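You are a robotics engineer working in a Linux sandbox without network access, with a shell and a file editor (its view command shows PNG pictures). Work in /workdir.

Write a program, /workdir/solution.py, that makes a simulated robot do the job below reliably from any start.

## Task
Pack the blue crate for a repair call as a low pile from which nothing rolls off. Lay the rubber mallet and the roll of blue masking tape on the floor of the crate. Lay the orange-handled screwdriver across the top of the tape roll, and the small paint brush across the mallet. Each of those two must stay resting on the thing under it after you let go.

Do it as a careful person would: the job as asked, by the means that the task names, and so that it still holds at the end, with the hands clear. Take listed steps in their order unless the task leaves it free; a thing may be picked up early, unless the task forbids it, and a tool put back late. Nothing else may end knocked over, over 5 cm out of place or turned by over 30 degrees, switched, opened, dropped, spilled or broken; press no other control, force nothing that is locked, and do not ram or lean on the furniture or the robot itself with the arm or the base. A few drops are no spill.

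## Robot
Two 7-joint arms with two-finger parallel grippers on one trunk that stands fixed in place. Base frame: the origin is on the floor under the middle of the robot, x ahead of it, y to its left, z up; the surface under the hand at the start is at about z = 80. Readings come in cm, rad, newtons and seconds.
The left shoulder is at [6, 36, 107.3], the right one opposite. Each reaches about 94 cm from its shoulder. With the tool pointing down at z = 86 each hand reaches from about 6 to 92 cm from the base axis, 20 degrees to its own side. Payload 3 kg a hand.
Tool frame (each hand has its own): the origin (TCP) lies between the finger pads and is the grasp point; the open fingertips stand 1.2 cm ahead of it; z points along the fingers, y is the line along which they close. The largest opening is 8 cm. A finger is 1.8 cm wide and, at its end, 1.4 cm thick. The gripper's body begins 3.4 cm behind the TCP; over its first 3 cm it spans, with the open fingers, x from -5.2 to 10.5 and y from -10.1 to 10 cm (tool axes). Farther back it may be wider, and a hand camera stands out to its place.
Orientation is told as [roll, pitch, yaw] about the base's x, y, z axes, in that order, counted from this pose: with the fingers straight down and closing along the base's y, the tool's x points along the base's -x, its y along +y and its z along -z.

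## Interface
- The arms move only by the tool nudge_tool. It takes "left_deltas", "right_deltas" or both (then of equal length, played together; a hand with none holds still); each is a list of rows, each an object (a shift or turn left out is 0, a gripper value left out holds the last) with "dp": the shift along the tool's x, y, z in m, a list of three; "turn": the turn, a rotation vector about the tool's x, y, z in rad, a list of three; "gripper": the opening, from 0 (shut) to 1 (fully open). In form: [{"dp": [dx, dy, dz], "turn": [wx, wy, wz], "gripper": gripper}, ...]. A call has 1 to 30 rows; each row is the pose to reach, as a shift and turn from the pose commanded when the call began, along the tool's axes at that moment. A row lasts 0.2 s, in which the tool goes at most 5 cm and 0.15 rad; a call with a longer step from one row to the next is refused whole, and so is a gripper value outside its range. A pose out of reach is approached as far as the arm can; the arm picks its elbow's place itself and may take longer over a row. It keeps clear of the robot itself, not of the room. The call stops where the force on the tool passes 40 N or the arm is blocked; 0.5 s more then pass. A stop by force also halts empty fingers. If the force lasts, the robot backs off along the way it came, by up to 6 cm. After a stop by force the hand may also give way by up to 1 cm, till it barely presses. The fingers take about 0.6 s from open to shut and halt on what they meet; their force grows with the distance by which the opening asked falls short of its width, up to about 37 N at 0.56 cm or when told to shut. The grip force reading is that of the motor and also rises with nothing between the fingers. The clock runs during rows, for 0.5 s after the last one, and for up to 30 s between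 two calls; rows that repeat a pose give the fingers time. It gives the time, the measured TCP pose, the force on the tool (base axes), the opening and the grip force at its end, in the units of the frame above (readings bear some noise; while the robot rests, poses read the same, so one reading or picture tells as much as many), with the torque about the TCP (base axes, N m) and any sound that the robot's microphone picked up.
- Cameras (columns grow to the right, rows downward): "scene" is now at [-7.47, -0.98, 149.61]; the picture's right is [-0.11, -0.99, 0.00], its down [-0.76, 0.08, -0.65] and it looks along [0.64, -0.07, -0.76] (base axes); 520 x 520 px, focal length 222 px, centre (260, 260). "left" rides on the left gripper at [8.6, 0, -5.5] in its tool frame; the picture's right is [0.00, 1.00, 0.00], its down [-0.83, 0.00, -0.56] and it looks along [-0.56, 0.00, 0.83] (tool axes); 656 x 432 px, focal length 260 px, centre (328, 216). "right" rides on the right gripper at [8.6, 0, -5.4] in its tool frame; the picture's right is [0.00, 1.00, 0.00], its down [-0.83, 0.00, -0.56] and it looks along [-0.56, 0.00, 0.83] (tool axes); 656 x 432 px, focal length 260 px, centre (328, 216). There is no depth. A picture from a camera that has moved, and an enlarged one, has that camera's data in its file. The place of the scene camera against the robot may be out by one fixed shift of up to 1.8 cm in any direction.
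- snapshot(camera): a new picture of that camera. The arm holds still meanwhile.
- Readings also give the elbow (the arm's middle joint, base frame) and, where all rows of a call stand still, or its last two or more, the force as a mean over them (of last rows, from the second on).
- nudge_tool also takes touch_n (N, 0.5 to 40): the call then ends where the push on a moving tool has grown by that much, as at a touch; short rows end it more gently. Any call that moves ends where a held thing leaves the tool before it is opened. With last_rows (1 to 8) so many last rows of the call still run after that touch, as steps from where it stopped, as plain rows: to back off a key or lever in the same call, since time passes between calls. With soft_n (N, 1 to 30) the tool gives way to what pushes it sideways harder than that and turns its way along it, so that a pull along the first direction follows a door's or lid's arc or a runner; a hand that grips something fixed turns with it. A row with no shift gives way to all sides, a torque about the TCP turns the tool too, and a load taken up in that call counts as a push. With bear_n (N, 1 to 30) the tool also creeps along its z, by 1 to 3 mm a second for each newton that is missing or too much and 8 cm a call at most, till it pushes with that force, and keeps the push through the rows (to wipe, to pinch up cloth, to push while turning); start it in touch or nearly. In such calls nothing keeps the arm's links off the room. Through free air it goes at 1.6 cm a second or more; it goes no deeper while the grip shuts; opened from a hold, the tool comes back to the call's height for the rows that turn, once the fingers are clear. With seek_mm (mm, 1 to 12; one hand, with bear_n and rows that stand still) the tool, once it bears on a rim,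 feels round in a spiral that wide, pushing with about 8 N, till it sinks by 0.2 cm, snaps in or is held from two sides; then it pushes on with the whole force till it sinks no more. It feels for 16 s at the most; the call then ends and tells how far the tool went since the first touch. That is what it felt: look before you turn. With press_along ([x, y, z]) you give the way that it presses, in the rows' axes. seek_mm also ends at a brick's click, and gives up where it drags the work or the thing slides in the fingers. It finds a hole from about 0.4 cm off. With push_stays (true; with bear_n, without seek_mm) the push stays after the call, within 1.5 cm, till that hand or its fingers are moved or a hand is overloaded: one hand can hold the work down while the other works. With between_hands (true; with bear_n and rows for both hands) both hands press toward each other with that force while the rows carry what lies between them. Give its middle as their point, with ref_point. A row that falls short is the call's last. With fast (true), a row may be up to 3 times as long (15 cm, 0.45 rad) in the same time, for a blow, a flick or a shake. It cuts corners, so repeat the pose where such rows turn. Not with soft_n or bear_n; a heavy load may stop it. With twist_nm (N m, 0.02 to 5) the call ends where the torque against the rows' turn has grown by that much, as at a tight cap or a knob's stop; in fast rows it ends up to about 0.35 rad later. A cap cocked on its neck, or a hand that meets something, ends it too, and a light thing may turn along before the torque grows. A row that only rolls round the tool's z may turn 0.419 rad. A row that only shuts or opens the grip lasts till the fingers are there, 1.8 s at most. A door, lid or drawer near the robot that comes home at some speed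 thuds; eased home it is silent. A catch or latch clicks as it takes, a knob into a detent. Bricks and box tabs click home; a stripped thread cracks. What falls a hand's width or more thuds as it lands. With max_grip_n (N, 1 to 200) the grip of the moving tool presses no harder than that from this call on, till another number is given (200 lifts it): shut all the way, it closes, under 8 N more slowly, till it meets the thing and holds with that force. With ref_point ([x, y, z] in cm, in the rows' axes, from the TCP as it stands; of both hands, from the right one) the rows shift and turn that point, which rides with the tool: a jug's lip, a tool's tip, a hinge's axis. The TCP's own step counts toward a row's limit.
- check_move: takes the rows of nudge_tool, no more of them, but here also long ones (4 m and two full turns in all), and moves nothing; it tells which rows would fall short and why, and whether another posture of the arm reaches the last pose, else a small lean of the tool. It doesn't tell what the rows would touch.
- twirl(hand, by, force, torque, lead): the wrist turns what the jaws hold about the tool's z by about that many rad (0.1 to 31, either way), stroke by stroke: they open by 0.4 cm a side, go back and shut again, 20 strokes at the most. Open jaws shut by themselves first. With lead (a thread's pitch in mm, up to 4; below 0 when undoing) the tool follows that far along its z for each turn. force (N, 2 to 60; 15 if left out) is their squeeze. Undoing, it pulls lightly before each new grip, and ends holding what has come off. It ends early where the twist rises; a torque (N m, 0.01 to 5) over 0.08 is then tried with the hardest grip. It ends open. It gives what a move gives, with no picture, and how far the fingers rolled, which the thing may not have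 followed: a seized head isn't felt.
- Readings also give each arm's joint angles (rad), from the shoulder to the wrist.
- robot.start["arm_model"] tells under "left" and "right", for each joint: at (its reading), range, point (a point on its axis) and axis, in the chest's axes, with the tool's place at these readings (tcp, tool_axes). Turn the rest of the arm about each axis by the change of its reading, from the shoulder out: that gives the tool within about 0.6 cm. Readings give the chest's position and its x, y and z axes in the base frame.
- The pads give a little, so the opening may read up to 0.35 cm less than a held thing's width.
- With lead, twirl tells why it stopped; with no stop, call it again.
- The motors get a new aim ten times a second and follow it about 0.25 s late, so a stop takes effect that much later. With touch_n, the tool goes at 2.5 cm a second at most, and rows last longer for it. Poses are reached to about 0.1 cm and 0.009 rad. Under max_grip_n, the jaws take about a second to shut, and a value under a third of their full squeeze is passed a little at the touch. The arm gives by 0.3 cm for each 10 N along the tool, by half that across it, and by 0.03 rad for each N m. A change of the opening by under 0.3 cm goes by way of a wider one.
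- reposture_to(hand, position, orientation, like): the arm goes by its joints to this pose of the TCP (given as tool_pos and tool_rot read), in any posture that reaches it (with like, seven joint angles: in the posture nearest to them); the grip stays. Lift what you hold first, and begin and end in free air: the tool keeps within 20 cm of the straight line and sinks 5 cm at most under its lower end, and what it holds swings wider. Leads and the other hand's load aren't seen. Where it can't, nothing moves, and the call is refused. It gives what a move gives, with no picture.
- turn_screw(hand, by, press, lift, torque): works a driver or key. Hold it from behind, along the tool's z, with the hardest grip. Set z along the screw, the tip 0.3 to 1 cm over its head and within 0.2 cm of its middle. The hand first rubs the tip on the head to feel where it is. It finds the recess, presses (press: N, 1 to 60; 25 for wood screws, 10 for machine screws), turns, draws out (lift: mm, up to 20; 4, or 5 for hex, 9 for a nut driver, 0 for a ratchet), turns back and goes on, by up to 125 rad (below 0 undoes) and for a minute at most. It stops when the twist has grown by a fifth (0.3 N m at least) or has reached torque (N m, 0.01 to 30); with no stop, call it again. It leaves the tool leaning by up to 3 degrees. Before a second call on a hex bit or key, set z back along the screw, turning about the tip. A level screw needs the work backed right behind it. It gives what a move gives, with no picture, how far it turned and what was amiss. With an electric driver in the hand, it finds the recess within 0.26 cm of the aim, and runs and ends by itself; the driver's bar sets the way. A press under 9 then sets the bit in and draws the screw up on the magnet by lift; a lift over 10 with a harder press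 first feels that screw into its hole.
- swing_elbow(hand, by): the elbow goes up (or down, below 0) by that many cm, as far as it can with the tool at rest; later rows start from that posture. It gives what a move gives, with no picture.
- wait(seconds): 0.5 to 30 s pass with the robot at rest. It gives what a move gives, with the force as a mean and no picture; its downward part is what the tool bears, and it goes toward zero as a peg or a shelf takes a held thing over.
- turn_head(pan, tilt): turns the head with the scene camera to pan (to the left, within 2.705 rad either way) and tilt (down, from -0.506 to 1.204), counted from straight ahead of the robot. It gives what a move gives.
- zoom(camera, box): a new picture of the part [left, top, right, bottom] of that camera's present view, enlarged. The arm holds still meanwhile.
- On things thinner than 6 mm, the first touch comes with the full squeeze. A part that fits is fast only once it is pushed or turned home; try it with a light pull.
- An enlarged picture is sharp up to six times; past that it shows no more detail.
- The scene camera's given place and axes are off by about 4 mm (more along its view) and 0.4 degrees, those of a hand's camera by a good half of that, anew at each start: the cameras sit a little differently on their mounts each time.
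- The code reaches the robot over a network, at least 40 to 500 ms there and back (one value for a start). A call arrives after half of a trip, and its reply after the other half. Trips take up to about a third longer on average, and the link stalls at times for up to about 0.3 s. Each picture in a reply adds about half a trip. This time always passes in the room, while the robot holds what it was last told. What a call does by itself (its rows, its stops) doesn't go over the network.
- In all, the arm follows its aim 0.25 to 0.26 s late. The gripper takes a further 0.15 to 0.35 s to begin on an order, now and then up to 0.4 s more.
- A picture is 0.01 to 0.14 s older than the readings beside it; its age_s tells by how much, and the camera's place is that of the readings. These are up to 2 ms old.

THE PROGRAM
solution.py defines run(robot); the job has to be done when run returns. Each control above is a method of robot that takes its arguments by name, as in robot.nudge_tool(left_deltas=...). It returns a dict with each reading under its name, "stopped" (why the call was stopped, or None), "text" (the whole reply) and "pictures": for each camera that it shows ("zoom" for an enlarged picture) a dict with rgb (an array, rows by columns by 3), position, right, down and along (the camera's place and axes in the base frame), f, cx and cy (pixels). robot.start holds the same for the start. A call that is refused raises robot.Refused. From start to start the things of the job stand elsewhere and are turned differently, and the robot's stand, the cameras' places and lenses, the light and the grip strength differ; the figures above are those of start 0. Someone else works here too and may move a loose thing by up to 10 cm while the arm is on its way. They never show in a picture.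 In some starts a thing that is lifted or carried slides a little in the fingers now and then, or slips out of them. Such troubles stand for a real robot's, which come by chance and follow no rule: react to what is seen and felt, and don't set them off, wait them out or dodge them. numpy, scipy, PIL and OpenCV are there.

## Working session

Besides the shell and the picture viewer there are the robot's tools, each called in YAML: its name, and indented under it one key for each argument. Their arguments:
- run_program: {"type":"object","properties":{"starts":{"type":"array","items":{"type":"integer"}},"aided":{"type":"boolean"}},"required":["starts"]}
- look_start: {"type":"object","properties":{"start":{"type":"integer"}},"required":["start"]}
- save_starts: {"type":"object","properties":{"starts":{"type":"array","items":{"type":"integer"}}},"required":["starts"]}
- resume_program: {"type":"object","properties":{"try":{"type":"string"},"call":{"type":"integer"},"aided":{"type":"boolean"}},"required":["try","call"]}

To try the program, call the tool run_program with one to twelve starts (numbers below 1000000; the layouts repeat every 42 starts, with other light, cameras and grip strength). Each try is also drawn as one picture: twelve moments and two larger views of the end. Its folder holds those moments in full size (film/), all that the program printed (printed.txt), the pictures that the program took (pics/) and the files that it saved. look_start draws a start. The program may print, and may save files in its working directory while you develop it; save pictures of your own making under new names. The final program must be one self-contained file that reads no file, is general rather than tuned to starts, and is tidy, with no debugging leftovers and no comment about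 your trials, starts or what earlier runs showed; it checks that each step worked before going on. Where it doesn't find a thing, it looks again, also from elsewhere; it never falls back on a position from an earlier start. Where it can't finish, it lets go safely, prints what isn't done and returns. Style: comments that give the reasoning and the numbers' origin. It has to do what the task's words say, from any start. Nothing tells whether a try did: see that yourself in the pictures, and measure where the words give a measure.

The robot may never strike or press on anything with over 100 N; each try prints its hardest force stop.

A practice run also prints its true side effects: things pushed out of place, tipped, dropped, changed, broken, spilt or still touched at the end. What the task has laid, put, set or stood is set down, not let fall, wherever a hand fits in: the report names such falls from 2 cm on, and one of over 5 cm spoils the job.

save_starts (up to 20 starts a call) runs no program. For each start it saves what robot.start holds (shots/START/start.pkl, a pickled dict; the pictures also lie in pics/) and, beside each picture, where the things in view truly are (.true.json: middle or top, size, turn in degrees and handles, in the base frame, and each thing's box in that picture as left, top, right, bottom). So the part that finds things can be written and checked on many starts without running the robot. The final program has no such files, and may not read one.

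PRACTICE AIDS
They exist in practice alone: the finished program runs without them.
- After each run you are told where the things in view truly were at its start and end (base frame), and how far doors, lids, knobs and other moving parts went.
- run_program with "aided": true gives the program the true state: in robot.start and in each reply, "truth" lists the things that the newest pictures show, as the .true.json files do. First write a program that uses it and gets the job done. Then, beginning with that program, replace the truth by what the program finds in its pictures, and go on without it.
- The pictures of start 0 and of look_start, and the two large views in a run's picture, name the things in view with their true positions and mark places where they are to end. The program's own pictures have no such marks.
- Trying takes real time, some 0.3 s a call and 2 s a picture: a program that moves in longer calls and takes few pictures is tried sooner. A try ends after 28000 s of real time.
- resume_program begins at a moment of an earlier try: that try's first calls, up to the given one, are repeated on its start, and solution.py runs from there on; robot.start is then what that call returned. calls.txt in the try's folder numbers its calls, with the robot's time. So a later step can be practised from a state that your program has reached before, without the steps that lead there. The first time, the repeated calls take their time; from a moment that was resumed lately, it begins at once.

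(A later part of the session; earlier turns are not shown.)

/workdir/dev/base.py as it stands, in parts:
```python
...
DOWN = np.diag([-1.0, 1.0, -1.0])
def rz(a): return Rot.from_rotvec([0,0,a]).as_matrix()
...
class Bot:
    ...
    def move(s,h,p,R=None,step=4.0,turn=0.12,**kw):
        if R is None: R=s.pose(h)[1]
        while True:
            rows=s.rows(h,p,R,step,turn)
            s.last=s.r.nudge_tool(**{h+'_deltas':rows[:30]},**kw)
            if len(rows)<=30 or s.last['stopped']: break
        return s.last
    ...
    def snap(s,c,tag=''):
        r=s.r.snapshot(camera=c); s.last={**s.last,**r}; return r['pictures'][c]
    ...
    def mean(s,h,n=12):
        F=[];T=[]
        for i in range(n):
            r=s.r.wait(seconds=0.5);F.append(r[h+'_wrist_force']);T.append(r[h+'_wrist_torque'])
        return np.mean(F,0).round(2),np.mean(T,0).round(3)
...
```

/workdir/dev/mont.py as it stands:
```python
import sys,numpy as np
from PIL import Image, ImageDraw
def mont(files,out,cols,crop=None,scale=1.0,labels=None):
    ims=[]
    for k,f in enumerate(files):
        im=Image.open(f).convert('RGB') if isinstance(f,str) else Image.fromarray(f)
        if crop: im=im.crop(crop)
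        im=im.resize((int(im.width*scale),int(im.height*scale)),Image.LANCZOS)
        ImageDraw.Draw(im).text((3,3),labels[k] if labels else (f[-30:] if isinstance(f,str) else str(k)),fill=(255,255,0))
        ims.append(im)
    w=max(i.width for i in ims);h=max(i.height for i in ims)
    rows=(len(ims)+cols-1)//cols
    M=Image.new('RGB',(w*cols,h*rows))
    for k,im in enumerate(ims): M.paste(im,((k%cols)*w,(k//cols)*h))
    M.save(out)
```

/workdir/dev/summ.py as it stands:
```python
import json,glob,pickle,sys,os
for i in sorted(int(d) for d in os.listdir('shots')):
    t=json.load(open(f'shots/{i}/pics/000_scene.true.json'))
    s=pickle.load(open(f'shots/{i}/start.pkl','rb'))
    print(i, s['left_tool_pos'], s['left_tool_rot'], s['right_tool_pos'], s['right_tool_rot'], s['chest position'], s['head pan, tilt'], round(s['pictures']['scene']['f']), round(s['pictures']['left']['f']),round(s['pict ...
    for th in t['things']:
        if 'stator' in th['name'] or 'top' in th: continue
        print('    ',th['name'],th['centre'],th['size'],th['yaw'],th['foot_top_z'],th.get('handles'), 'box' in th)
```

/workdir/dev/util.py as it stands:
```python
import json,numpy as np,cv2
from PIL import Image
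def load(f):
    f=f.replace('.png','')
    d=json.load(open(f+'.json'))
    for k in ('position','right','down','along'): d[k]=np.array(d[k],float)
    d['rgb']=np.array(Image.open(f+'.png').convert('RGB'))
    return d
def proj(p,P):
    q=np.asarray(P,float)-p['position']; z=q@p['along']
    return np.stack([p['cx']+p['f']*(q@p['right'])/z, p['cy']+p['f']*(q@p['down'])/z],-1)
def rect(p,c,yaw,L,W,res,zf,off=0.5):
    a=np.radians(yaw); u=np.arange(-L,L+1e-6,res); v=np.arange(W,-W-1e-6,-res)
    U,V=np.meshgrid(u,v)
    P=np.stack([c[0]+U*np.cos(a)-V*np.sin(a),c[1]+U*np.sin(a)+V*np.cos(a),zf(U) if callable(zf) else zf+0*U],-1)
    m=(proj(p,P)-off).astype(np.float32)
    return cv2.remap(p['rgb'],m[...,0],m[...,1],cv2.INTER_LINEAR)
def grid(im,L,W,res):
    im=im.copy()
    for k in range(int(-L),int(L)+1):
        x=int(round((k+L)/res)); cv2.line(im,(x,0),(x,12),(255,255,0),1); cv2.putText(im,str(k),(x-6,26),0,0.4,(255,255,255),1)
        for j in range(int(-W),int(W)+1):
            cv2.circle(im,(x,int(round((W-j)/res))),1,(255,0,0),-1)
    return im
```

View /workdir/runs/008_start6/film.png

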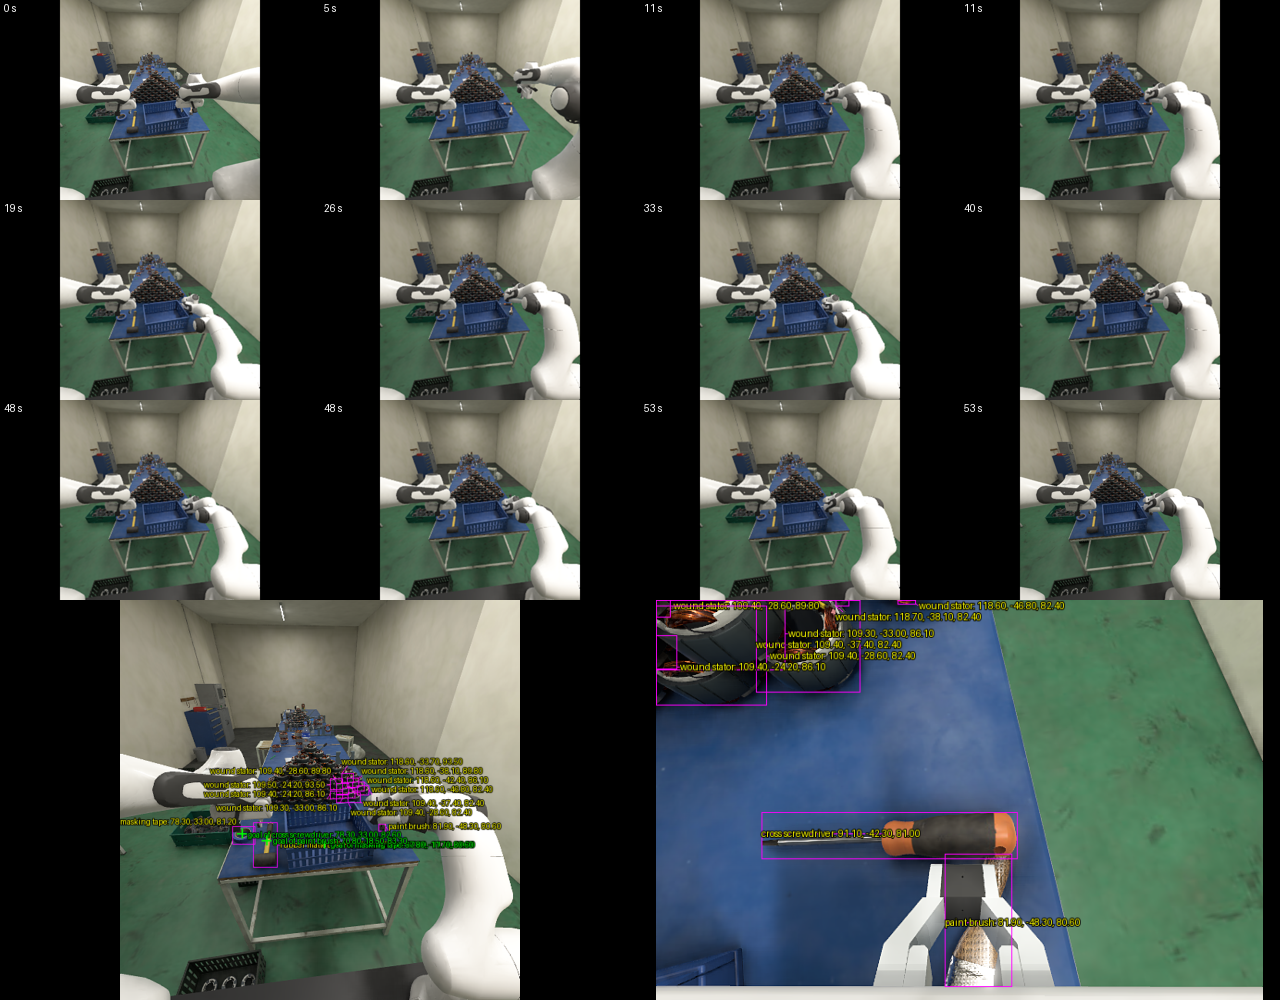

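```bash
cd /workdir
cat > dev/layout.py <<'E'
import numpy as np
from scipy.optimize import differential_evolution
def pts(boxes):
    P=[]
    for a,b,w in boxes:
        for s in np.linspace(a,b,max(2,int((b-a)/1.0)+1)): P+= [(s,w),(s,-w)]
        for t in np.linspace(-w,w,5): P+=[(a,t),(b,t)]
    return np.array(P)
M=[(-16,-6.3,1.6),(-6.3,10.2,1.25),(10.2,16,5.05)]; D=[(-10.2,0,1.7),(0,10.2,.3)]; B=[(-7.7,-1.2,1.0),(-1.2,7.7,1.8)]
H=np.array([(x,y) for x in(-2.6,2.6) for y in(-10.1,10.1)]+[(10.6,1.3),(10.6,-1.3),(-5.2,2),(-5.2,-2)])
def T(P,p): c,s=np.cos(p[2]),np.sin(p[2]); return P@np.array([[c,s],[-s,c]])+p[:2]
def Ti(P,p): c,s=np.cos(p[2]),np.sin(p[2]); return (P-p[:2])@np.array([[c,-s],[s,c]])
def sd(P,p,bx):
    Q=Ti(P,p); o=9e9
    for a,b,w in bx:
        dx=np.abs(Q[:,0]-(a+b)/2)-(b-a)/2; dy=np.abs(Q[:,1])-w
        o=min(o,(np.hypot(np.maximum(dx,0),np.maximum(dy,0))+np.minimum(np.maximum(dx,dy),0)).min())
    return o
def wall(P): return min(18.7-np.abs(P[:,0]).max(),13.7-np.abs(P[:,1]).max())
def at(p,s,flip=0): return np.array([*T(np.array([[s,0.]]),p)[0],p[2]+flip*np.pi])
PM,PD,PB=pts(M),pts(D),pts(B)
def ev(x,bd,show=False):
    m=np.array([x[0],x[1],np.pi-x[2]]); t=x[3:5]; d=at(np.array([*t,x[5]]),3.0); c=at(m,x[6]); c[2]+=bd*np.pi/2+x[7]; b=at(c,-0.5)
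    r=dict(mw=wall(T(PM,m))+.3,tw=wall(t[None])-5.6,dw=wall(T(PD,d)),bw=wall(T(PB,b)),
      tm=sd(t[None],m,M)-5.6,tb=sd(t[None],b,B)-5.6,dm=sd(T(PD,d),m,M),db=sd(T(PD,d),b,B),bh=sd(T(PB,b),m,M[2:])-1.6,
      hm=wall(T(H,at(m,7.3,1))),hd=max(wall(T(H,at(d,-5,f))) for f in(0,1)),hb=max(wall(T(H,at(b,2.2,f))) for f in(0,1)))
    if show: print(' m',m[:2].round(1),np.degrees(x[2]).round(),'t',t.round(1),'dir',np.degrees(x[5]).round(),'sb',x[6].round(1),'skew',np.degrees(x[7]).round(),{k:round(float(v),1) for k,v in r.items()})
    v=np.array(list(r.values())); return -v.min()-0.02*np.minimum(v,3).mean()
for sb,sk in((0,0),(4,0),(4,.3),(6.5,0),(6.5,.3)):
  for bd in(1,-1):
    o=differential_evolution(ev,[(-4,4),(-8,4),(-.2,.6),(-12,13),(-5,9),(0,6.28),(-sb-6,sb+1e-3),(-sk-1e-3,sk+1e-3)],args=(bd,),seed=1,maxiter=70,popsize=14,polish=False)
    print(sb,sk,bd,round(-o.fun,2),end='');ev(o.x,bd,True)
E
time python3 dev/layout.py
```

```text
0 0 1 0.76 m [-0.  -4.2] 13.0 t [0.6 4.5] dir 37.0 sb -6.0 skew -0.0 {'mw': 2.2, 'tw': 3.6, 'dw': 1.0, 'bw': 0.7, 'tm': 1.8, 'tb': 0.7, 'dm': 0.7, 'db': 3.5, 'bh': 12.8, 'hm': 0.7, 'hd': 0.8, 'hb': 1.0}
0 0 -1 1.45 m [-0.8 -3.7] 15.0 t [9.8 2.3] dir 162.0 sb -0.0 skew 0.0 {'mw': 1.4, 'tw': 3.3, 'dw': 1.5, 'bw': 1.8, 'tm': 1.4, 'tb': 1.4, 'dm': 5.0, 'db': 1.5, 'bh': 6.8, 'hm': 1.4, 'hd': 1.4, 'hb': 5.2}
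4 0 1 2.05 m [-0.2 -4. ] 21.0 t [7.4 2.8] dir 148.0 sb 3.8 skew 0.0 {'mw': 2.0, 'tw': 5.3, 'dw': 3.6, 'bw': 3.8, 'tm': 2.0, 'tb': 2.0, 'dm': 4.4, 'db': 2.0, 'bh': 2.9, 'hm': 2.0, 'hd': 2.0, 'hb': 3.5}
4 0 -1 2.08 m [-0.3 -4.1] 23.0 t [8.1 2.3] dir 154.0 sb 4.0 skew 0.0 {'mw': 2.0, 'tw': 5.0, 'dw': 3.3, 'bw': 3.2, 'tm': 2.1, 'tb': 2.0, 'dm': 4.9, 'db': 2.1, 'bh': 2.8, 'hm': 2.1, 'hd': 2.0, 'hb': 4.5}
4 0.3 1 0.83 m [-0.4  3.7] -10.0 t [ 6.  -4.4] dir 322.0 sb 3.8 skew 0.0 {'mw': 2.0, 'tw': 3.7, 'dw': 0.9, 'bw': 2.4, 'tm': 2.0, 'tb': 1.6, 'dm': 1.4, 'db': 0.9, 'bh': 3.0, 'hm': 0.8, 'hd': 1.0, 'hb': 4.5}
4 0.3 -1 1.82 m [-0.6 -4.1] 25.0 t [8.4 1.9] dir 309.0 sb 2.6 skew 11.0 {'mw': 1.8, 'tw': 4.7, 'dw': 1.8, 'bw': 2.5, 'tm': 2.0, 'tb': 2.4, 'dm': 1.9, 'db': 3.4, 'bh': 3.1, 'hm': 2.4, 'hd': 1.9, 'hb': 4.5}
6.5 0 1 2.13 m [-0.2 -4.2] 23.0 t [7.2 2.8] dir 147.0 sb 4.6 skew -0.0 {'mw': 2.1, 'tw': 5.3, 'dw': 3.5, 'bw': 4.0, 'tm': 2.4, 'tb': 2.1, 'dm': 4.7, 'db': 2.1, 'bh': 2.2, 'hm': 2.1, 'hd': 2.1, 'hb': 3.4}
6.5 0 -1 2.1 m [-0.1 -3.9] 23.0 t [7.5 2.7] dir 149.0 sb 4.7 skew -0.0 {'mw': 2.2, 'tw': 5.4, 'dw': 4.0, 'bw': 3.7, 'tm': 2.1, 'tb': 2.0, 'dm': 4.8, 'db': 2.6, 'bh': 2.0, 'hm': 2.3, 'hd': 2.1, 'hb': 4.0}
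6.5 0.3 1 1.99 m [-0.3 -4.1] 24.0 t [6.6 2.8] dir 143.0 sb 2.9 skew 16.0 {'mw': 1.9, 'tw': 5.3, 'dw': 2.7, 'bw': 3.4, 'tm': 2.2, 'tb': 2.0, 'dm': 4.2, 'db': 2.3, 'bh': 3.1, 'hm': 2.3, 'hd': 2.4, 'hb': 3.7}
6.5 0.3 -1 2.14 m [-0.1 -4. ] 23.0 t [7.5 2.6] dir 149.0 sb 3.4 skew 13.0 {'mw': 2.2, 'tw': 5.5, 'dw': 4.0, 'bw': 2.8, 'tm': 2.2, 'tb': 2.1, 'dm': 4.8, 'db': 2.4, 'bh': 2.2, 'hm': 2.3, 'hd': 2.1, 'hb': 4.1}
real	0m24.320s
user	0m23.953s
sys	0m0.153s
```

```bash
cd /workdir
cat > dev/e9.py <<'E'
import json
def run(robot):
    b=Bot(robot); T={}; pics={}; K=[]
    def keep(tag,c):
        pics[tag]=b.snap(c)
        for t in b.last['truth']:
            if 'centre' in t: T.setdefault(t['name'] if 'stator' not in t['name'] else 'stator%d'%len(T),t)
        pics[tag]['opening']=b.last.get(c+'_opening')
        pics[tag]['truth']=[t for t in b.last['truth'] if 'centre' in t and 'stator' not in t['name']]
    def mv(h,p,R):
        b.move(h,p,R); K.append((h,b.last[h+'_tool_pos'],b.last[h+'_tool_rot'],b.last[h+'_joint angles'],b.last[h+'_elbow']))
    mv('left',[54,30,118],DOWN); mv('right',[54,-46,118],DOWN)
    keep('L','left'); keep('R','right')
    rng=np.random.default_rng(int(robot.start['left_tool_pos'][0]*100))
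    c=np.array(T['blue crate']['centre'])
    m=np.array(T['rubber mallet']['centre'])
    def rr(): return Rot.from_rotvec([rng.uniform(-.2,.2),rng.uniform(-.35,.1),0]).as_matrix()@rz(rng.uniform(-1.5,1.5))@DOWN
    mv('left',[min(m[0],78),m[1]+3,102],rr()); keep('L2','left')
    mv('left',[45,50,115],DOWN)
    mv('right',[min(c[0],78)+rng.uniform(-5,3),c[1]+rng.uniform(-5,5),104],rr()); keep('C','right')
    mv('right',[70,-44,102],rr()); keep('R2','right')
    pickle.dump(dict(T=T,pics=pics,K=K),open('data.pkl','wb'))
E
cat dev/base.py dev/e9.py > solution.py
```

```text
(no output)
```

run_program:
  starts: [0,1,2,3,4,5,6,7,8,9]
  aided: true

```text
start 0: the program crashed; ended at 4 s after 4 calls; force stops 0; side effects: none; picture: runs/010_start0/film.png
truly, at the start (base frame, cm): rubber mallet middle [65.9, 20.0, 82.9], turned -180.0 degrees; blue crate top [62.2, -8.6, 80.6], turned 80.0 degrees; masking tape middle [65.9, 32.0, 81.2], turned 90.0 degrees; cross screwdriver middle [97.1, -46.9, 81.5], turned 0.0 degrees; paint brush middle [59.4, -35.2, 80.6], turned -172.0 degrees; blue crate middle [62.2, -8.6, 87.5], turned 80.0 degrees; wound stator middle [104.4, 19.8, 93.5], turned 180.0 degrees; wound stator middle [104.3, 15.4, 97.2], turned -180.0 degrees; wound stator middle [104.4, 24.2, 89.8], turned 90.0 degrees
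truly, at the end (base frame, cm): rubber mallet middle [65.9, 20.0, 82.9], turned -180.0 degrees; blue crate top [62.2, -8.6, 80.6], turned 80.0 degrees; masking tape middle [65.9, 32.0, 81.2], turned 90.0 degrees; cross screwdriver middle [97.1, -46.9, 81.5], turned 0.0 degrees; paint brush middle [59.4, -35.2, 80.6], turned -172.0 degrees
Traceback (most recent call last):
  File "solution.py", line 59, in run
    c=np.array(T['blue crate']['centre'])
               ~^^^^^^^^^^^^^^
KeyError: 'blue crate'

start 1: the program crashed; ended at 4 s after 4 calls; force stops 0; side effects: none; picture: runs/010_start1/film.png
truly, at the start (base frame, cm): rubber mallet middle [71.0, 19.2, 82.9], turned 3.0 degrees; blue crate top [73.8, -13.2, 80.6], turned 148.0 degrees; masking tape middle [76.1, 32.0, 81.2], turned 90.0 degrees; cross screwdriver middle [78.3, -49.7, 81.5], turned 34.0 degrees; paint brush middle [53.3, -42.5, 80.6], turned 173.0 degrees; blue crate middle [73.8, -13.2, 87.5], turned 148.0 degrees
truly, at the end (base frame, cm): rubber mallet middle [71.0, 19.2, 82.9], turned 3.0 degrees; blue crate top [73.8, -13.2, 80.6], turned 148.0 degrees; masking tape middle [76.1, 32.0, 81.2], turned 90.0 degrees; cross screwdriver middle [78.3, -49.7, 81.5], turned 34.0 degrees; paint brush middle [53.3, -42.5, 80.6], turned 173.0 degrees
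Traceback (most recent call last):
  File "solution.py", line 59, in run
    c=np.array(T['blue crate']['centre'])
               ~^^^^^^^^^^^^^^
KeyError: 'blue crate'

start 2: the program ran to its end; ended at 18 s after 11 calls; force stops 0; side effects: none; picture: runs/010_start2/film.png
truly, at the start (base frame, cm): rubber mallet middle [75.9, 30.0, 82.9], turned -180.0 degrees; blue crate top [67.1, 3.1, 80.6], turned 14.0 degrees; masking tape middle [69.4, 43.8, 81.2], turned 166.0 degrees; cross screwdriver middle [87.2, -27.0, 81.5], turned -28.0 degrees; paint brush middle [58.1, -37.0, 80.6], turned 28.0 degrees; blue crate middle [67.1, 3.1, 87.5], turned 14.0 degrees; wound stator middle [104.3, -5.4, 100.9], turned 88.0 degrees; wound stator middle [104.3, -9.8, 97.2], turned 89.0 degrees; wound stator middle [104.3, -1.0, 104.6], turned 89.0 degrees; wound stator middle [104.5, -14.2, 93.5], turned 179.0 degrees; wound stator middle [104.3, -5.4, 93.5], turned 91.0 degrees; wound stator middle [104.4, -1.0, 97.2], turned 89.0 degrees; wound stator middle [104.5, 3.4, 108.3], turned -180.0 degrees; wound stator middle [104.3, 3.4, 100.9], turned -180.0 degrees; wound stator middle [104.4, -9.8, 89.8], turned 90.0 degrees; wound stator middle [104.4, -18.6, 89.8], turned 88.0 degrees
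truly, at the end (base frame, cm): rubber mallet middle [75.9, 30.0, 82.9], turned -180.0 degrees; blue crate top [67.1, 3.1, 80.6], turned 14.0 degrees; masking tape middle [69.4, 43.8, 81.2], turned 166.0 degrees; cross screwdriver middle [87.2, -27.0, 81.5], turned -28.0 degrees; paint brush middle [58.1, -37.0, 80.6], turned 28.0 degrees; wound stator middle [104.4, -27.4, 82.4], turned -180.0 degrees; wound stator middle [104.3, -23.0, 86.1], turned 90.0 degrees; wound stator middle [104.4, -18.6, 89.8], turned 88.0 degrees

start 3: the program crashed; ended at 4 s after 4 calls; force stops 0; side effects: none; picture: runs/010_start3/film.png
truly, at the start (base frame, cm): rubber mallet middle [72.2, 17.9, 82.9], turned 4.0 degrees; blue crate top [67.5, -10.1, 80.6], turned 162.0 degrees; masking tape middle [55.5, 33.8, 81.2], turned 2.0 degrees; cross screwdriver middle [86.5, -40.5, 81.5], turned -23.0 degrees; paint brush middle [66.6, -48.7, 80.6], turned -64.0 degrees; blue crate middle [67.5, -10.1, 87.5], turned 162.0 degrees
truly, at the end (base frame, cm): rubber mallet middle [72.2, 17.9, 82.9], turned 4.0 degrees; blue crate top [67.5, -10.1, 80.6], turned 162.0 degrees; masking tape middle [55.5, 33.8, 81.2], turned 2.0 degrees; cross screwdriver middle [86.5, -40.5, 81.5], turned -23.0 degrees; paint brush middle [66.6, -48.7, 80.6], turned -64.0 degrees
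Traceback (most recent call last):
  File "solution.py", line 59, in run
    c=np.array(T['blue crate']['centre'])
               ~^^^^^^^^^^^^^^
KeyError: 'blue crate'

start 4: the program crashed; ended at 4 s after 4 calls; force stops 0; side effects: none; picture: runs/010_start4/film.png
truly, at the start (base frame, cm): rubber mallet middle [81.9, 20.0, 82.9], turned -180.0 degrees; blue crate top [74.5, -16.0, 80.6], turned 2.0 degrees; masking tape middle [81.9, 32.0, 81.2], turned 90.0 degrees; cross screwdriver middle [89.3, -46.2, 81.5], turned 52.0 degrees; paint brush middle [59.9, -49.3, 80.6], turned -48.0 degrees; blue crate middle [74.5, -16.0, 87.5], turned 2.0 degrees
truly, at the end (base frame, cm): rubber mallet middle [81.9, 20.0, 82.9], turned -180.0 degrees; blue crate top [74.5, -16.0, 80.6], turned 2.0 degrees; masking tape middle [81.9, 32.0, 81.2], turned 90.0 degrees; cross screwdriver middle [89.3, -46.2, 81.5], turned 52.0 degrees; paint brush middle [59.9, -49.3, 80.6], turned -48.0 degrees
Traceback (most recent call last):
  File "solution.py", line 59, in run
    c=np.array(T['blue crate']['centre'])
               ~^^^^^^^^^^^^^^
KeyError: 'blue crate'

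start 5: the program ran to its end; ended at 13 s after 11 calls; force stops 0; side effects: none; picture: runs/010_start5/film.png
truly, at the start (base frame, cm): rubber mallet middle [77.8, 15.9, 82.9], turned 9.0 degrees; blue crate top [65.1, -18.1, 80.6], turned -105.0 degrees; masking tape middle [81.9, 31.2, 81.2], turned -80.0 degrees; cross screwdriver middle [92.7, -45.8, 81.5], turned -65.0 degrees; paint brush middle [52.8, -53.5, 80.6], turned 174.0 degrees; blue crate middle [65.1, -18.1, 87.5], turned -105.0 degrees; wound stator middle [104.3, 15.4, 97.2], turned -180.0 degrees; wound stator middle [104.4, 11.0, 100.9], turned 88.0 degrees; wound stator middle [104.4, 19.8, 93.5], turned 180.0 degrees; wound stator middle [104.5, 6.6, 104.6], turned 91.0 degrees; wound stator middle [104.5, 11.0, 93.5], turned 88.0 degrees; wound stator middle [104.3, 6.6, 97.2], turned 91.0 degrees; wound stator middle [104.3, 15.4, 89.8], turned 90.0 degrees; wound stator middle [104.4, 24.2, 89.8], turned 90.0 degrees; wound stator middle [104.4, 2.2, 100.9], turned 89.0 degrees; wound stator middle [104.5, 2.2, 108.3], turned 179.0 degrees
truly, at the end (base frame, cm): rubber mallet middle [77.8, 15.9, 82.9], turned 9.0 degrees; masking tape middle [81.9, 31.2, 81.2], turned -80.0 degrees; cross screwdriver middle [92.7, -45.8, 81.5], turned -65.0 degrees; paint brush middle [52.8, -53.5, 80.6], turned 174.0 degrees; blue crate middle [65.1, -18.1, 87.5], turned -105.0 degrees; wound stator middle [104.3, -33.0, 86.1], turned 90.0 degrees; wound stator middle [104.4, -28.6, 89.8], turned 88.0 degrees; wound stator middle [104.4, -37.4, 82.4], turned -180.0 degrees; wound stator middle [104.5, -24.2, 93.5], turned 179.0 degrees; wound stator middle [104.3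, -19.8, 97.2], turned 89.0 degrees; wound stator middle [104.4, -28.6, 82.4], turned 89.0 degrees; wound stator middle [104.4, -24.2, 86.1], turned -179.0 degrees; wound stator middle [104.4, -19.8, 89.8], turned 90.0 degrees; wound stator middle [104.3, -15.4, 100.9], turned 88.0 degrees

start 6: the program crashed; ended at 5 s after 4 calls; force stops 0; side effects: none; picture: runs/010_start6/film.png
truly, at the start (base frame, cm): rubber mallet middle [70.8, 18.5, 82.9], turned -178.0 degrees; blue crate top [68.7, -12.9, 80.6], turned -83.0 degrees; masking tape middle [78.3, 33.0, 81.2], turned -89.0 degrees; cross screwdriver middle [97.0, -43.8, 81.5], turned 78.0 degrees; paint brush middle [81.9, -48.4, 80.6], turned 156.0 degrees; blue crate middle [68.7, -12.9, 87.5], turned -83.0 degrees
truly, at the end (base frame, cm): rubber mallet middle [70.8, 18.5, 82.9], turned -178.0 degrees; blue crate top [68.7, -12.9, 80.6], turned -83.0 degrees; masking tape middle [78.3, 33.0, 81.2], turned -89.0 degrees; cross screwdriver middle [97.0, -43.8, 81.5], turned 78.0 degrees; paint brush middle [81.9, -48.4, 80.6], turned 156.0 degrees
Traceback (most recent call last):
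  File "solution.py", line 59, in run
    c=np.array(T['blue crate']['centre'])
               ~^^^^^^^^^^^^^^
KeyError: 'blue crate'

start 7: the program crashed; ended at 4 s after 4 calls; force stops 0; side effects: none; picture: runs/010_start7/film.png
truly, at the start (base frame, cm): rubber mallet middle [71.0, 13.7, 82.9], turned -180.0 degrees; masking tape middle [61.2, 29.1, 81.2], turned 76.0 degrees; cross screwdriver middle [79.7, -46.1, 81.5], turned 14.0 degrees; paint brush middle [58.8, -49.9, 80.6], turned 39.0 degrees
truly, at the end (base frame, cm): rubber mallet middle [71.0, 13.7, 82.9], turned -180.0 degrees; blue crate top [81.0, -15.8, 80.6], turned 82.0 degrees; masking tape middle [61.2, 29.1, 81.2], turned 76.0 degrees; cross screwdriver middle [79.7, -46.1, 81.5], turned 14.0 degrees; paint brush middle [58.8, -49.9, 80.6], turned 39.0 degrees
Traceback (most recent call last):
  File "solution.py", line 59, in run
    c=np.array(T['blue crate']['centre'])
               ~^^^^^^^^^^^^^^
KeyError: 'blue crate'

start 8: the program crashed; ended at 4 s after 4 calls; force stops 0; side effects: none; picture: runs/010_start8/film.png
truly, at the start (base frame, cm): rubber mallet middle [66.8, 20.0, 82.9], turned -180.0 degrees; blue crate top [74.0, -11.2, 80.6], turned 119.0 degrees; masking tape middle [66.8, 32.0, 81.2], turned 90.0 degrees; cross screwdriver middle [75.8, -42.7, 81.5], turned -21.0 degrees; paint brush middle [51.9, -48.2, 80.6], turned -70.0 degrees; blue crate middle [74.0, -11.2, 87.5], turned 119.0 degrees
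truly, at the end (base frame, cm): rubber mallet middle [66.8, 20.0, 82.9], turned -180.0 degrees; blue crate top [74.0, -11.2, 80.6], turned 119.0 degrees; masking tape middle [66.8, 32.0, 81.2], turned 90.0 degrees; cross screwdriver middle [75.8, -42.7, 81.5], turned -21.0 degrees; paint brush middle [51.9, -48.2, 80.6], turned -70.0 degrees
Traceback (most recent call last):
  File "solution.py", line 59, in run
    c=np.array(T['blue crate']['centre'])
               ~^^^^^^^^^^^^^^
KeyError: 'blue crate'

start 9: the program crashed; ended at 4 s after 4 calls; force stops 0; side effects: none; picture: runs/010_start9/film.png
truly, at the start (base frame, cm): rubber mallet middle [82.3, 25.3, 82.9], turned -97.0 degrees; blue crate top [76.1, -23.3, 80.6], turned -1.0 degrees; masking tape middle [59.3, 10.1, 81.2], turned -9.0 degrees; cross screwdriver middle [91.7, -51.9, 81.5], turned -178.0 degrees; paint brush middle [71.5, -49.6, 80.6], turned -20.0 degrees; blue crate middle [76.1, -23.3, 87.5], turned -1.0 degrees
truly, at the end (base frame, cm): rubber mallet middle [82.3, 25.3, 82.9], turned -97.0 degrees; blue crate top [76.1, -23.3, 80.6], turned -1.0 degrees; masking tape middle [59.3, 10.1, 81.2], turned -9.0 degrees; cross screwdriver middle [91.7, -51.9, 81.5], turned -178.0 degrees; paint brush middle [71.5, -49.6, 80.6], turned -20.0 degrees
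Traceback (most recent call last):
  File "solution.py", line 59, in run
    c=np.array(T['blue crate']['centre'])
               ~^^^^^^^^^^^^^^
KeyError: 'blue crate'
```

```bash
cd /workdir; sed -i "s/c=np.array(T\['blue crate'\]\['centre'\])/c=np.array([t.get('top',t.get('centre')) for t in robot.start['truth'] if t['name']=='blue crate'][0])/" dev/e9.py; cat dev/base.py dev/e9.py > solution.py
```

```text
(no output)
```

run_program:
  starts: [10,11,12,13,14,15,16,17,18,19]
  aided: true

```text
start 10: the program ran to its end; ended at 16 s after 11 calls; force stops 0; side effects: none; picture: runs/011_start10/film.png
truly, at the start (base frame, cm): rubber mallet middle [76.0, 15.1, 82.9], turned -180.0 degrees; blue crate top [66.7, -17.1, 80.6], turned 178.0 degrees; masking tape middle [93.3, 30.5, 81.2], turned 117.0 degrees; cross screwdriver middle [69.0, -40.4, 81.5], turned 3.0 degrees; paint brush middle [58.6, -51.8, 80.6], turned 166.0 degrees; blue crate middle [66.7, -17.1, 87.5], turned 178.0 degrees
truly, at the end (base frame, cm): rubber mallet middle [76.0, 15.1, 82.9], turned -180.0 degrees; blue crate top [66.7, -17.1, 80.6], turned 178.0 degrees; masking tape middle [93.3, 30.5, 81.2], turned 117.0 degrees; cross screwdriver middle [69.0, -40.4, 81.5], turned 3.0 degrees; paint brush middle [58.6, -51.8, 80.6], turned 166.0 degrees; blue crate middle [66.7, -17.1, 87.5], turned 178.0 degrees; wound stator middle [109.3, -33.0, 86.1], turned 90.0 degrees; wound stator middle [109.4, -28.6, 89.8], turned 88.0 degrees; wound stator middle [109.4, -37.4, 82.4], turned -180.0 degrees

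start 11: the program ran to its end; ended at 20 s after 11 calls; force stops 0; side effects: none; picture: runs/011_start11/film.png
truly, at the start (base frame, cm): rubber mallet middle [82.6, 26.3, 82.9], turned -180.0 degrees; blue crate top [71.0, -5.6, 80.6], turned -110.0 degrees; masking tape middle [68.2, 39.4, 81.2], turned -88.0 degrees; cross screwdriver middle [85.4, -43.5, 81.5], turned 42.0 degrees; paint brush middle [61.7, -46.4, 80.6], turned 170.0 degrees; blue crate middle [71.0, -5.6, 87.5], turned -110.0 degrees
truly, at the end (base frame, cm): rubber mallet middle [82.6, 26.3, 82.9], turned -180.0 degrees; blue crate top [71.0, -5.6, 80.6], turned -110.0 degrees; masking tape middle [68.2, 39.4, 81.2], turned -88.0 degrees; cross screwdriver middle [85.4, -43.5, 81.5], turned 42.0 degrees; paint brush middle [61.7, -46.4, 80.6], turned 170.0 degrees; wound stator middle [104.3, -28.0, 86.1], turned 90.0 degrees; blue crate middle [71.0, -5.6, 87.5], turned -110.0 degrees; wound stator middle [104.4, -32.4, 82.4], turned -180.0 degrees; wound stator middle [104.4, -23.6, 89.8], turned 88.0 degrees; wound stator middle [104.5, -19.2, 93.5], turned 179.0 degrees; wound stator middle [104.4, -23.6, 82.4], turned 89.0 degrees

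start 12: the program ran to its end; ended at 16 s after 11 calls; force stops 0; side effects: none; picture: runs/011_start12/film.png
truly, at the start (base frame, cm): rubber mallet middle [81.9, 20.0, 82.9], turned -180.0 degrees; blue crate top [72.1, -10.4, 80.6], turned 7.0 degrees; masking tape middle [83.1, 33.0, 81.2], turned 173.0 degrees; cross screwdriver middle [78.9, -40.8, 81.5], turned -114.0 degrees; paint brush middle [61.9, -46.7, 80.6], turned -172.0 degrees; blue crate middle [72.1, -10.4, 87.5], turned 7.0 degrees
truly, at the end (base frame, cm): rubber mallet middle [81.9, 20.0, 82.9], turned -180.0 degrees; blue crate top [72.1, -10.4, 80.6], turned 7.0 degrees; masking tape middle [83.1, 33.0, 81.2], turned 173.0 degrees; cross screwdriver middle [78.9, -40.8, 81.5], turned -114.0 degrees; paint brush middle [61.9, -46.7, 80.6], turned -172.0 degrees; blue crate middle [72.1, -10.4, 87.5], turned 7.0 degrees; wound stator middle [109.3, -33.0, 86.1], turned 90.0 degrees; wound stator middle [109.4, -28.6, 89.8], turned 88.0 degrees; wound stator middle [109.4, -37.4, 82.4], turned -180.0 degrees; wound stator middle [109.5, -24.2, 93.5], turned 179.0 degrees

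start 13: the program ran to its end; ended at 17 s after 11 calls; force stops 0; side effects: none; picture: runs/011_start13/film.png
truly, at the start (base frame, cm): rubber mallet middle [80.4, 20.0, 82.9], turned -180.0 degrees; blue crate top [66.7, -9.0, 80.6], turned 0.0 degrees; masking tape middle [80.4, 32.0, 81.2], turned 90.0 degrees; cross screwdriver middle [93.1, -26.6, 81.5], turned 100.0 degrees; paint brush middle [56.6, -35.6, 80.6], turned -45.0 degrees; blue crate middle [66.7, -9.0, 87.5], turned 0.0 degrees; wound stator middle [104.3, -19.8, 97.2], turned 89.0 degrees; wound stator middle [104.5, -24.2, 93.5], turned 179.0 degrees; wound stator middle [104.3, -15.4, 100.9], turned 88.0 degrees; wound stator middle [104.4, -28.6, 89.8], turned 88.0 degrees; wound stator middle [104.3, -15.4, 93.5], turned 91.0 degrees; wound stator middle [104.4, -19.8, 89.8], turned 90.0 degrees; wound stator middle [104.3, -11.0, 104.6], turned 89.0 degrees; wound stator middle [104.4, -11.0, 97.2], turned 89.0 degrees; wound stator middle [104.4, -24.2, 86.1], turned -179.0 degrees; wound stator middle [104.3, -33.0, 86.1], turned 90.0 degrees
truly, at the end (base frame, cm): rubber mallet middle [80.4, 20.0, 82.9], turned -180.0 degrees; blue crate top [66.7, -9.0, 80.6], turned 0.0 degrees; masking tape middle [80.4, 32.0, 81.2], turned 90.0 degrees; cross screwdriver middle [93.1, -26.6, 81.5], turned 100.0 degrees; paint brush middle [56.6, -35.6, 80.6], turned -45.0 degrees; blue crate middle [66.7, -9.0, 87.5], turned 0.0 degrees; wound stator middle [104.3, -33.0, 86.1], turned 90.0 degrees; wound stator middle [104.4, -28.6, 89.8], turned 88.0 degrees; wound stator middle [104.4, -37.4, 82.4], turned -180.0 degrees; wound stator middle [104.5,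 -24.2, 93.5], turned 179.0 degrees; wound stator middle [104.3, -19.8, 97.2], turned 89.0 degrees; wound stator middle [104.4, -28.6, 82.4], turned 89.0 degrees; wound stator middle [104.4, -24.2, 86.1], turned -179.0 degrees; wound stator middle [104.4, -19.8, 89.8], turned 90.0 degrees; wound stator middle [104.3, -15.4, 100.9], turned 88.0 degrees

start 14: the program ran to its end; ended at 18 s after 11 calls; force stops 0; side effects: none; picture: runs/011_start14/film.png
truly, at the start (base frame, cm): rubber mallet middle [81.3, 21.8, 82.9], turned 176.0 degrees; blue crate top [78.6, -12.7, 80.6], turned -102.0 degrees; masking tape middle [92.6, 37.6, 81.2], turned -5.0 degrees; cross screwdriver middle [94.0, -42.3, 81.5], turned 8.0 degrees; paint brush middle [58.1, -45.1, 80.6], turned 28.0 degrees; blue crate middle [78.6, -12.7, 87.5], turned -102.0 degrees
truly, at the end (base frame, cm): rubber mallet middle [81.3, 21.8, 82.9], turned 176.0 degrees; masking tape middle [92.6, 37.6, 81.2], turned -5.0 degrees; cross screwdriver middle [94.0, -42.3, 81.5], turned 8.0 degrees; paint brush middle [58.1, -45.1, 80.6], turned 28.0 degrees; blue crate middle [78.6, -12.7, 87.5], turned -102.0 degrees

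start 15: the program ran to its end; ended at 20 s after 11 calls; force stops 0; side effects: none; picture: runs/011_start15/film.png
truly, at the start (base frame, cm): rubber mallet middle [66.0, 20.0, 82.9], turned -180.0 degrees; blue crate top [69.2, -11.3, 80.6], turned -78.0 degrees; masking tape middle [60.7, 32.6, 81.2], turned -86.0 degrees; cross screwdriver middle [75.6, -41.1, 81.5], turned 175.0 degrees; paint brush middle [55.2, -43.7, 80.6], turned 75.0 degrees; blue crate middle [69.2, -11.3, 87.5], turned -78.0 degrees
truly, at the end (base frame, cm): rubber mallet middle [66.0, 20.0, 82.9], turned -180.0 degrees; masking tape middle [60.7, 32.6, 81.2], turned -86.0 degrees; cross screwdriver middle [75.6, -41.1, 81.5], turned 175.0 degrees; paint brush middle [55.2, -43.7, 80.6], turned 75.0 degrees; blue crate middle [69.2, -11.3, 87.5], turned -78.0 degrees; wound stator middle [104.3, -33.0, 86.1], turned 90.0 degrees; wound stator middle [104.4, -28.6, 89.8], turned 88.0 degrees; wound stator middle [104.4, -37.4, 82.4], turned -180.0 degrees; wound stator middle [104.5, -24.2, 93.5], turned 179.0 degrees; wound stator middle [104.3, -19.8, 97.2], turned 89.0 degrees; wound stator middle [104.4, -28.6, 82.4], turned 89.0 degrees; wound stator middle [104.4, -24.2, 86.1], turned -179.0 degrees; wound stator middle [104.4, -19.8, 89.8], turned 90.0 degrees; wound stator middle [104.3, -15.4, 100.9], turned 88.0 degrees

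start 16: the program ran to its end; ended at 16 s after 11 calls; force stops 0; side effects: none; picture: runs/011_start16/film.png
truly, at the start (base frame, cm): rubber mallet middle [69.1, 16.1, 82.9], turned 175.0 degrees; blue crate top [72.4, -10.3, 80.6], turned 169.0 degrees; masking tape middle [80.5, 33.3, 81.2], turned 7.0 degrees; cross screwdriver middle [89.6, -43.1, 81.5], turned 79.0 degrees; paint brush middle [58.2, -41.4, 80.6], turned 110.0 degrees; blue crate middle [72.4, -10.3, 87.5], turned 169.0 degrees
truly, at the end (base frame, cm): rubber mallet middle [69.1, 16.1, 82.9], turned 175.0 degrees; blue crate top [72.4, -10.3, 80.6], turned 169.0 degrees; masking tape middle [80.5, 33.3, 81.2], turned 7.0 degrees; cross screwdriver middle [89.6, -43.1, 81.5], turned 79.0 degrees; paint brush middle [58.2, -41.4, 80.6], turned 110.0 degrees; blue crate middle [72.4, -10.3, 87.5], turned 169.0 degrees; wound stator middle [104.3, -33.0, 86.1], turned 90.0 degrees; wound stator middle [104.4, -28.6, 89.8], turned 88.0 degrees; wound stator middle [104.4, -37.4, 82.4], turned -180.0 degrees; wound stator middle [104.5, -24.2, 93.5], turned 179.0 degrees; wound stator middle [104.3, -19.8, 97.2], turned 89.0 degrees; wound stator middle [104.4, -28.6, 82.4], turned 89.0 degrees; wound stator middle [104.4, -24.2, 86.1], turned -179.0 degrees; wound stator middle [104.4, -19.8, 89.8], turned 90.0 degrees

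start 17: the program ran to its end; ended at 15 s after 11 calls; force stops 0; side effects: none; picture: runs/011_start17/film.png
truly, at the start (base frame, cm): rubber mallet middle [75.6, 19.6, 82.9], turned -2.0 degrees; blue crate top [73.4, -11.6, 80.6], turned 22.0 degrees; masking tape middle [61.4, 38.5, 81.2], turned 177.0 degrees; cross screwdriver middle [96.3, -43.6, 81.5], turned -176.0 degrees; paint brush middle [65.9, -42.1, 80.6], turned -111.0 degrees; blue crate middle [73.4, -11.6, 87.5], turned 22.0 degrees
truly, at the end (base frame, cm): rubber mallet middle [75.6, 19.6, 82.9], turned -2.0 degrees; blue crate top [73.4, -11.6, 80.6], turned 22.0 degrees; masking tape middle [61.4, 38.5, 81.2], turned 177.0 degrees; cross screwdriver middle [96.3, -43.6, 81.5], turned -176.0 degrees; paint brush middle [65.9, -42.1, 80.6], turned -111.0 degrees; blue crate middle [73.4, -11.6, 87.5], turned 22.0 degrees; wound stator middle [109.3, -28.0, 86.1], turned 90.0 degrees

start 18: the program ran to its end; ended at 22 s after 11 calls; force stops 0; side effects: none; picture: runs/011_start18/film.png
truly, at the start (base frame, cm): rubber mallet middle [76.0, 21.4, 82.9], turned -180.0 degrees; blue crate top [67.4, -7.4, 80.6], turned -5.0 degrees; masking tape middle [94.5, 36.3, 81.2], turned -52.0 degrees; cross screwdriver middle [93.6, -38.1, 81.5], turned 30.0 degrees; paint brush middle [71.9, -44.2, 80.6], turned 85.0 degrees; blue crate middle [67.4, -7.4, 87.5], turned -5.0 degrees
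truly, at the end (base frame, cm): rubber mallet middle [76.0, 21.4, 82.9], turned -180.0 degrees; blue crate top [67.4, -7.4, 80.6], turned -5.0 degrees; masking tape middle [94.5, 36.3, 81.2], turned -52.0 degrees; cross screwdriver middle [93.6, -38.1, 81.5], turned 30.0 degrees; paint brush middle [71.9, -44.2, 80.6], turned 85.0 degrees; blue crate middle [67.4, -7.4, 87.5], turned -5.0 degrees

start 19: the program ran to its end; ended at 18 s after 11 calls; force stops 0; side effects: none; picture: runs/011_start19/film.png
truly, at the start (base frame, cm): rubber mallet middle [75.4, 20.0, 82.9], turned -180.0 degrees; blue crate top [69.3, -11.0, 80.6], turned 78.0 degrees; masking tape middle [86.0, 33.3, 81.2], turned -175.0 degrees; cross screwdriver middle [89.8, -44.8, 81.5], turned -135.0 degrees; paint brush middle [54.9, -41.2, 80.6], turned 171.0 degrees; blue crate middle [69.3, -11.0, 87.5], turned 78.0 degrees
truly, at the end (base frame, cm): rubber mallet middle [75.4, 20.0, 82.9], turned -180.0 degrees; masking tape middle [86.0, 33.3, 81.2], turned -175.0 degrees; cross screwdriver middle [89.8, -44.8, 81.5], turned -135.0 degrees; paint brush middle [54.9, -41.2, 80.6], turned 171.0 degrees; blue crate middle [69.3, -11.0, 87.5], turned 78.0 degrees; wound stator middle [104.3, -33.0, 86.1], turned 90.0 degrees; wound stator middle [104.4, -28.6, 89.8], turned 88.0 degrees; wound stator middle [104.4, -37.4, 82.4], turned -180.0 degrees; wound stator middle [104.5, -24.2, 93.5], turned 179.0 degrees; wound stator middle [104.3, -19.8, 97.2], turned 89.0 degrees; wound stator middle [104.4, -28.6, 82.4], turned 89.0 degrees; wound stator middle [104.4, -24.2, 86.1], turned -179.0 degrees; wound stator middle [104.4, -19.8, 89.8], turned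 90.0 degrees; wound stator middle [104.3, -15.4, 100.9], turned 88.0 degrees
```

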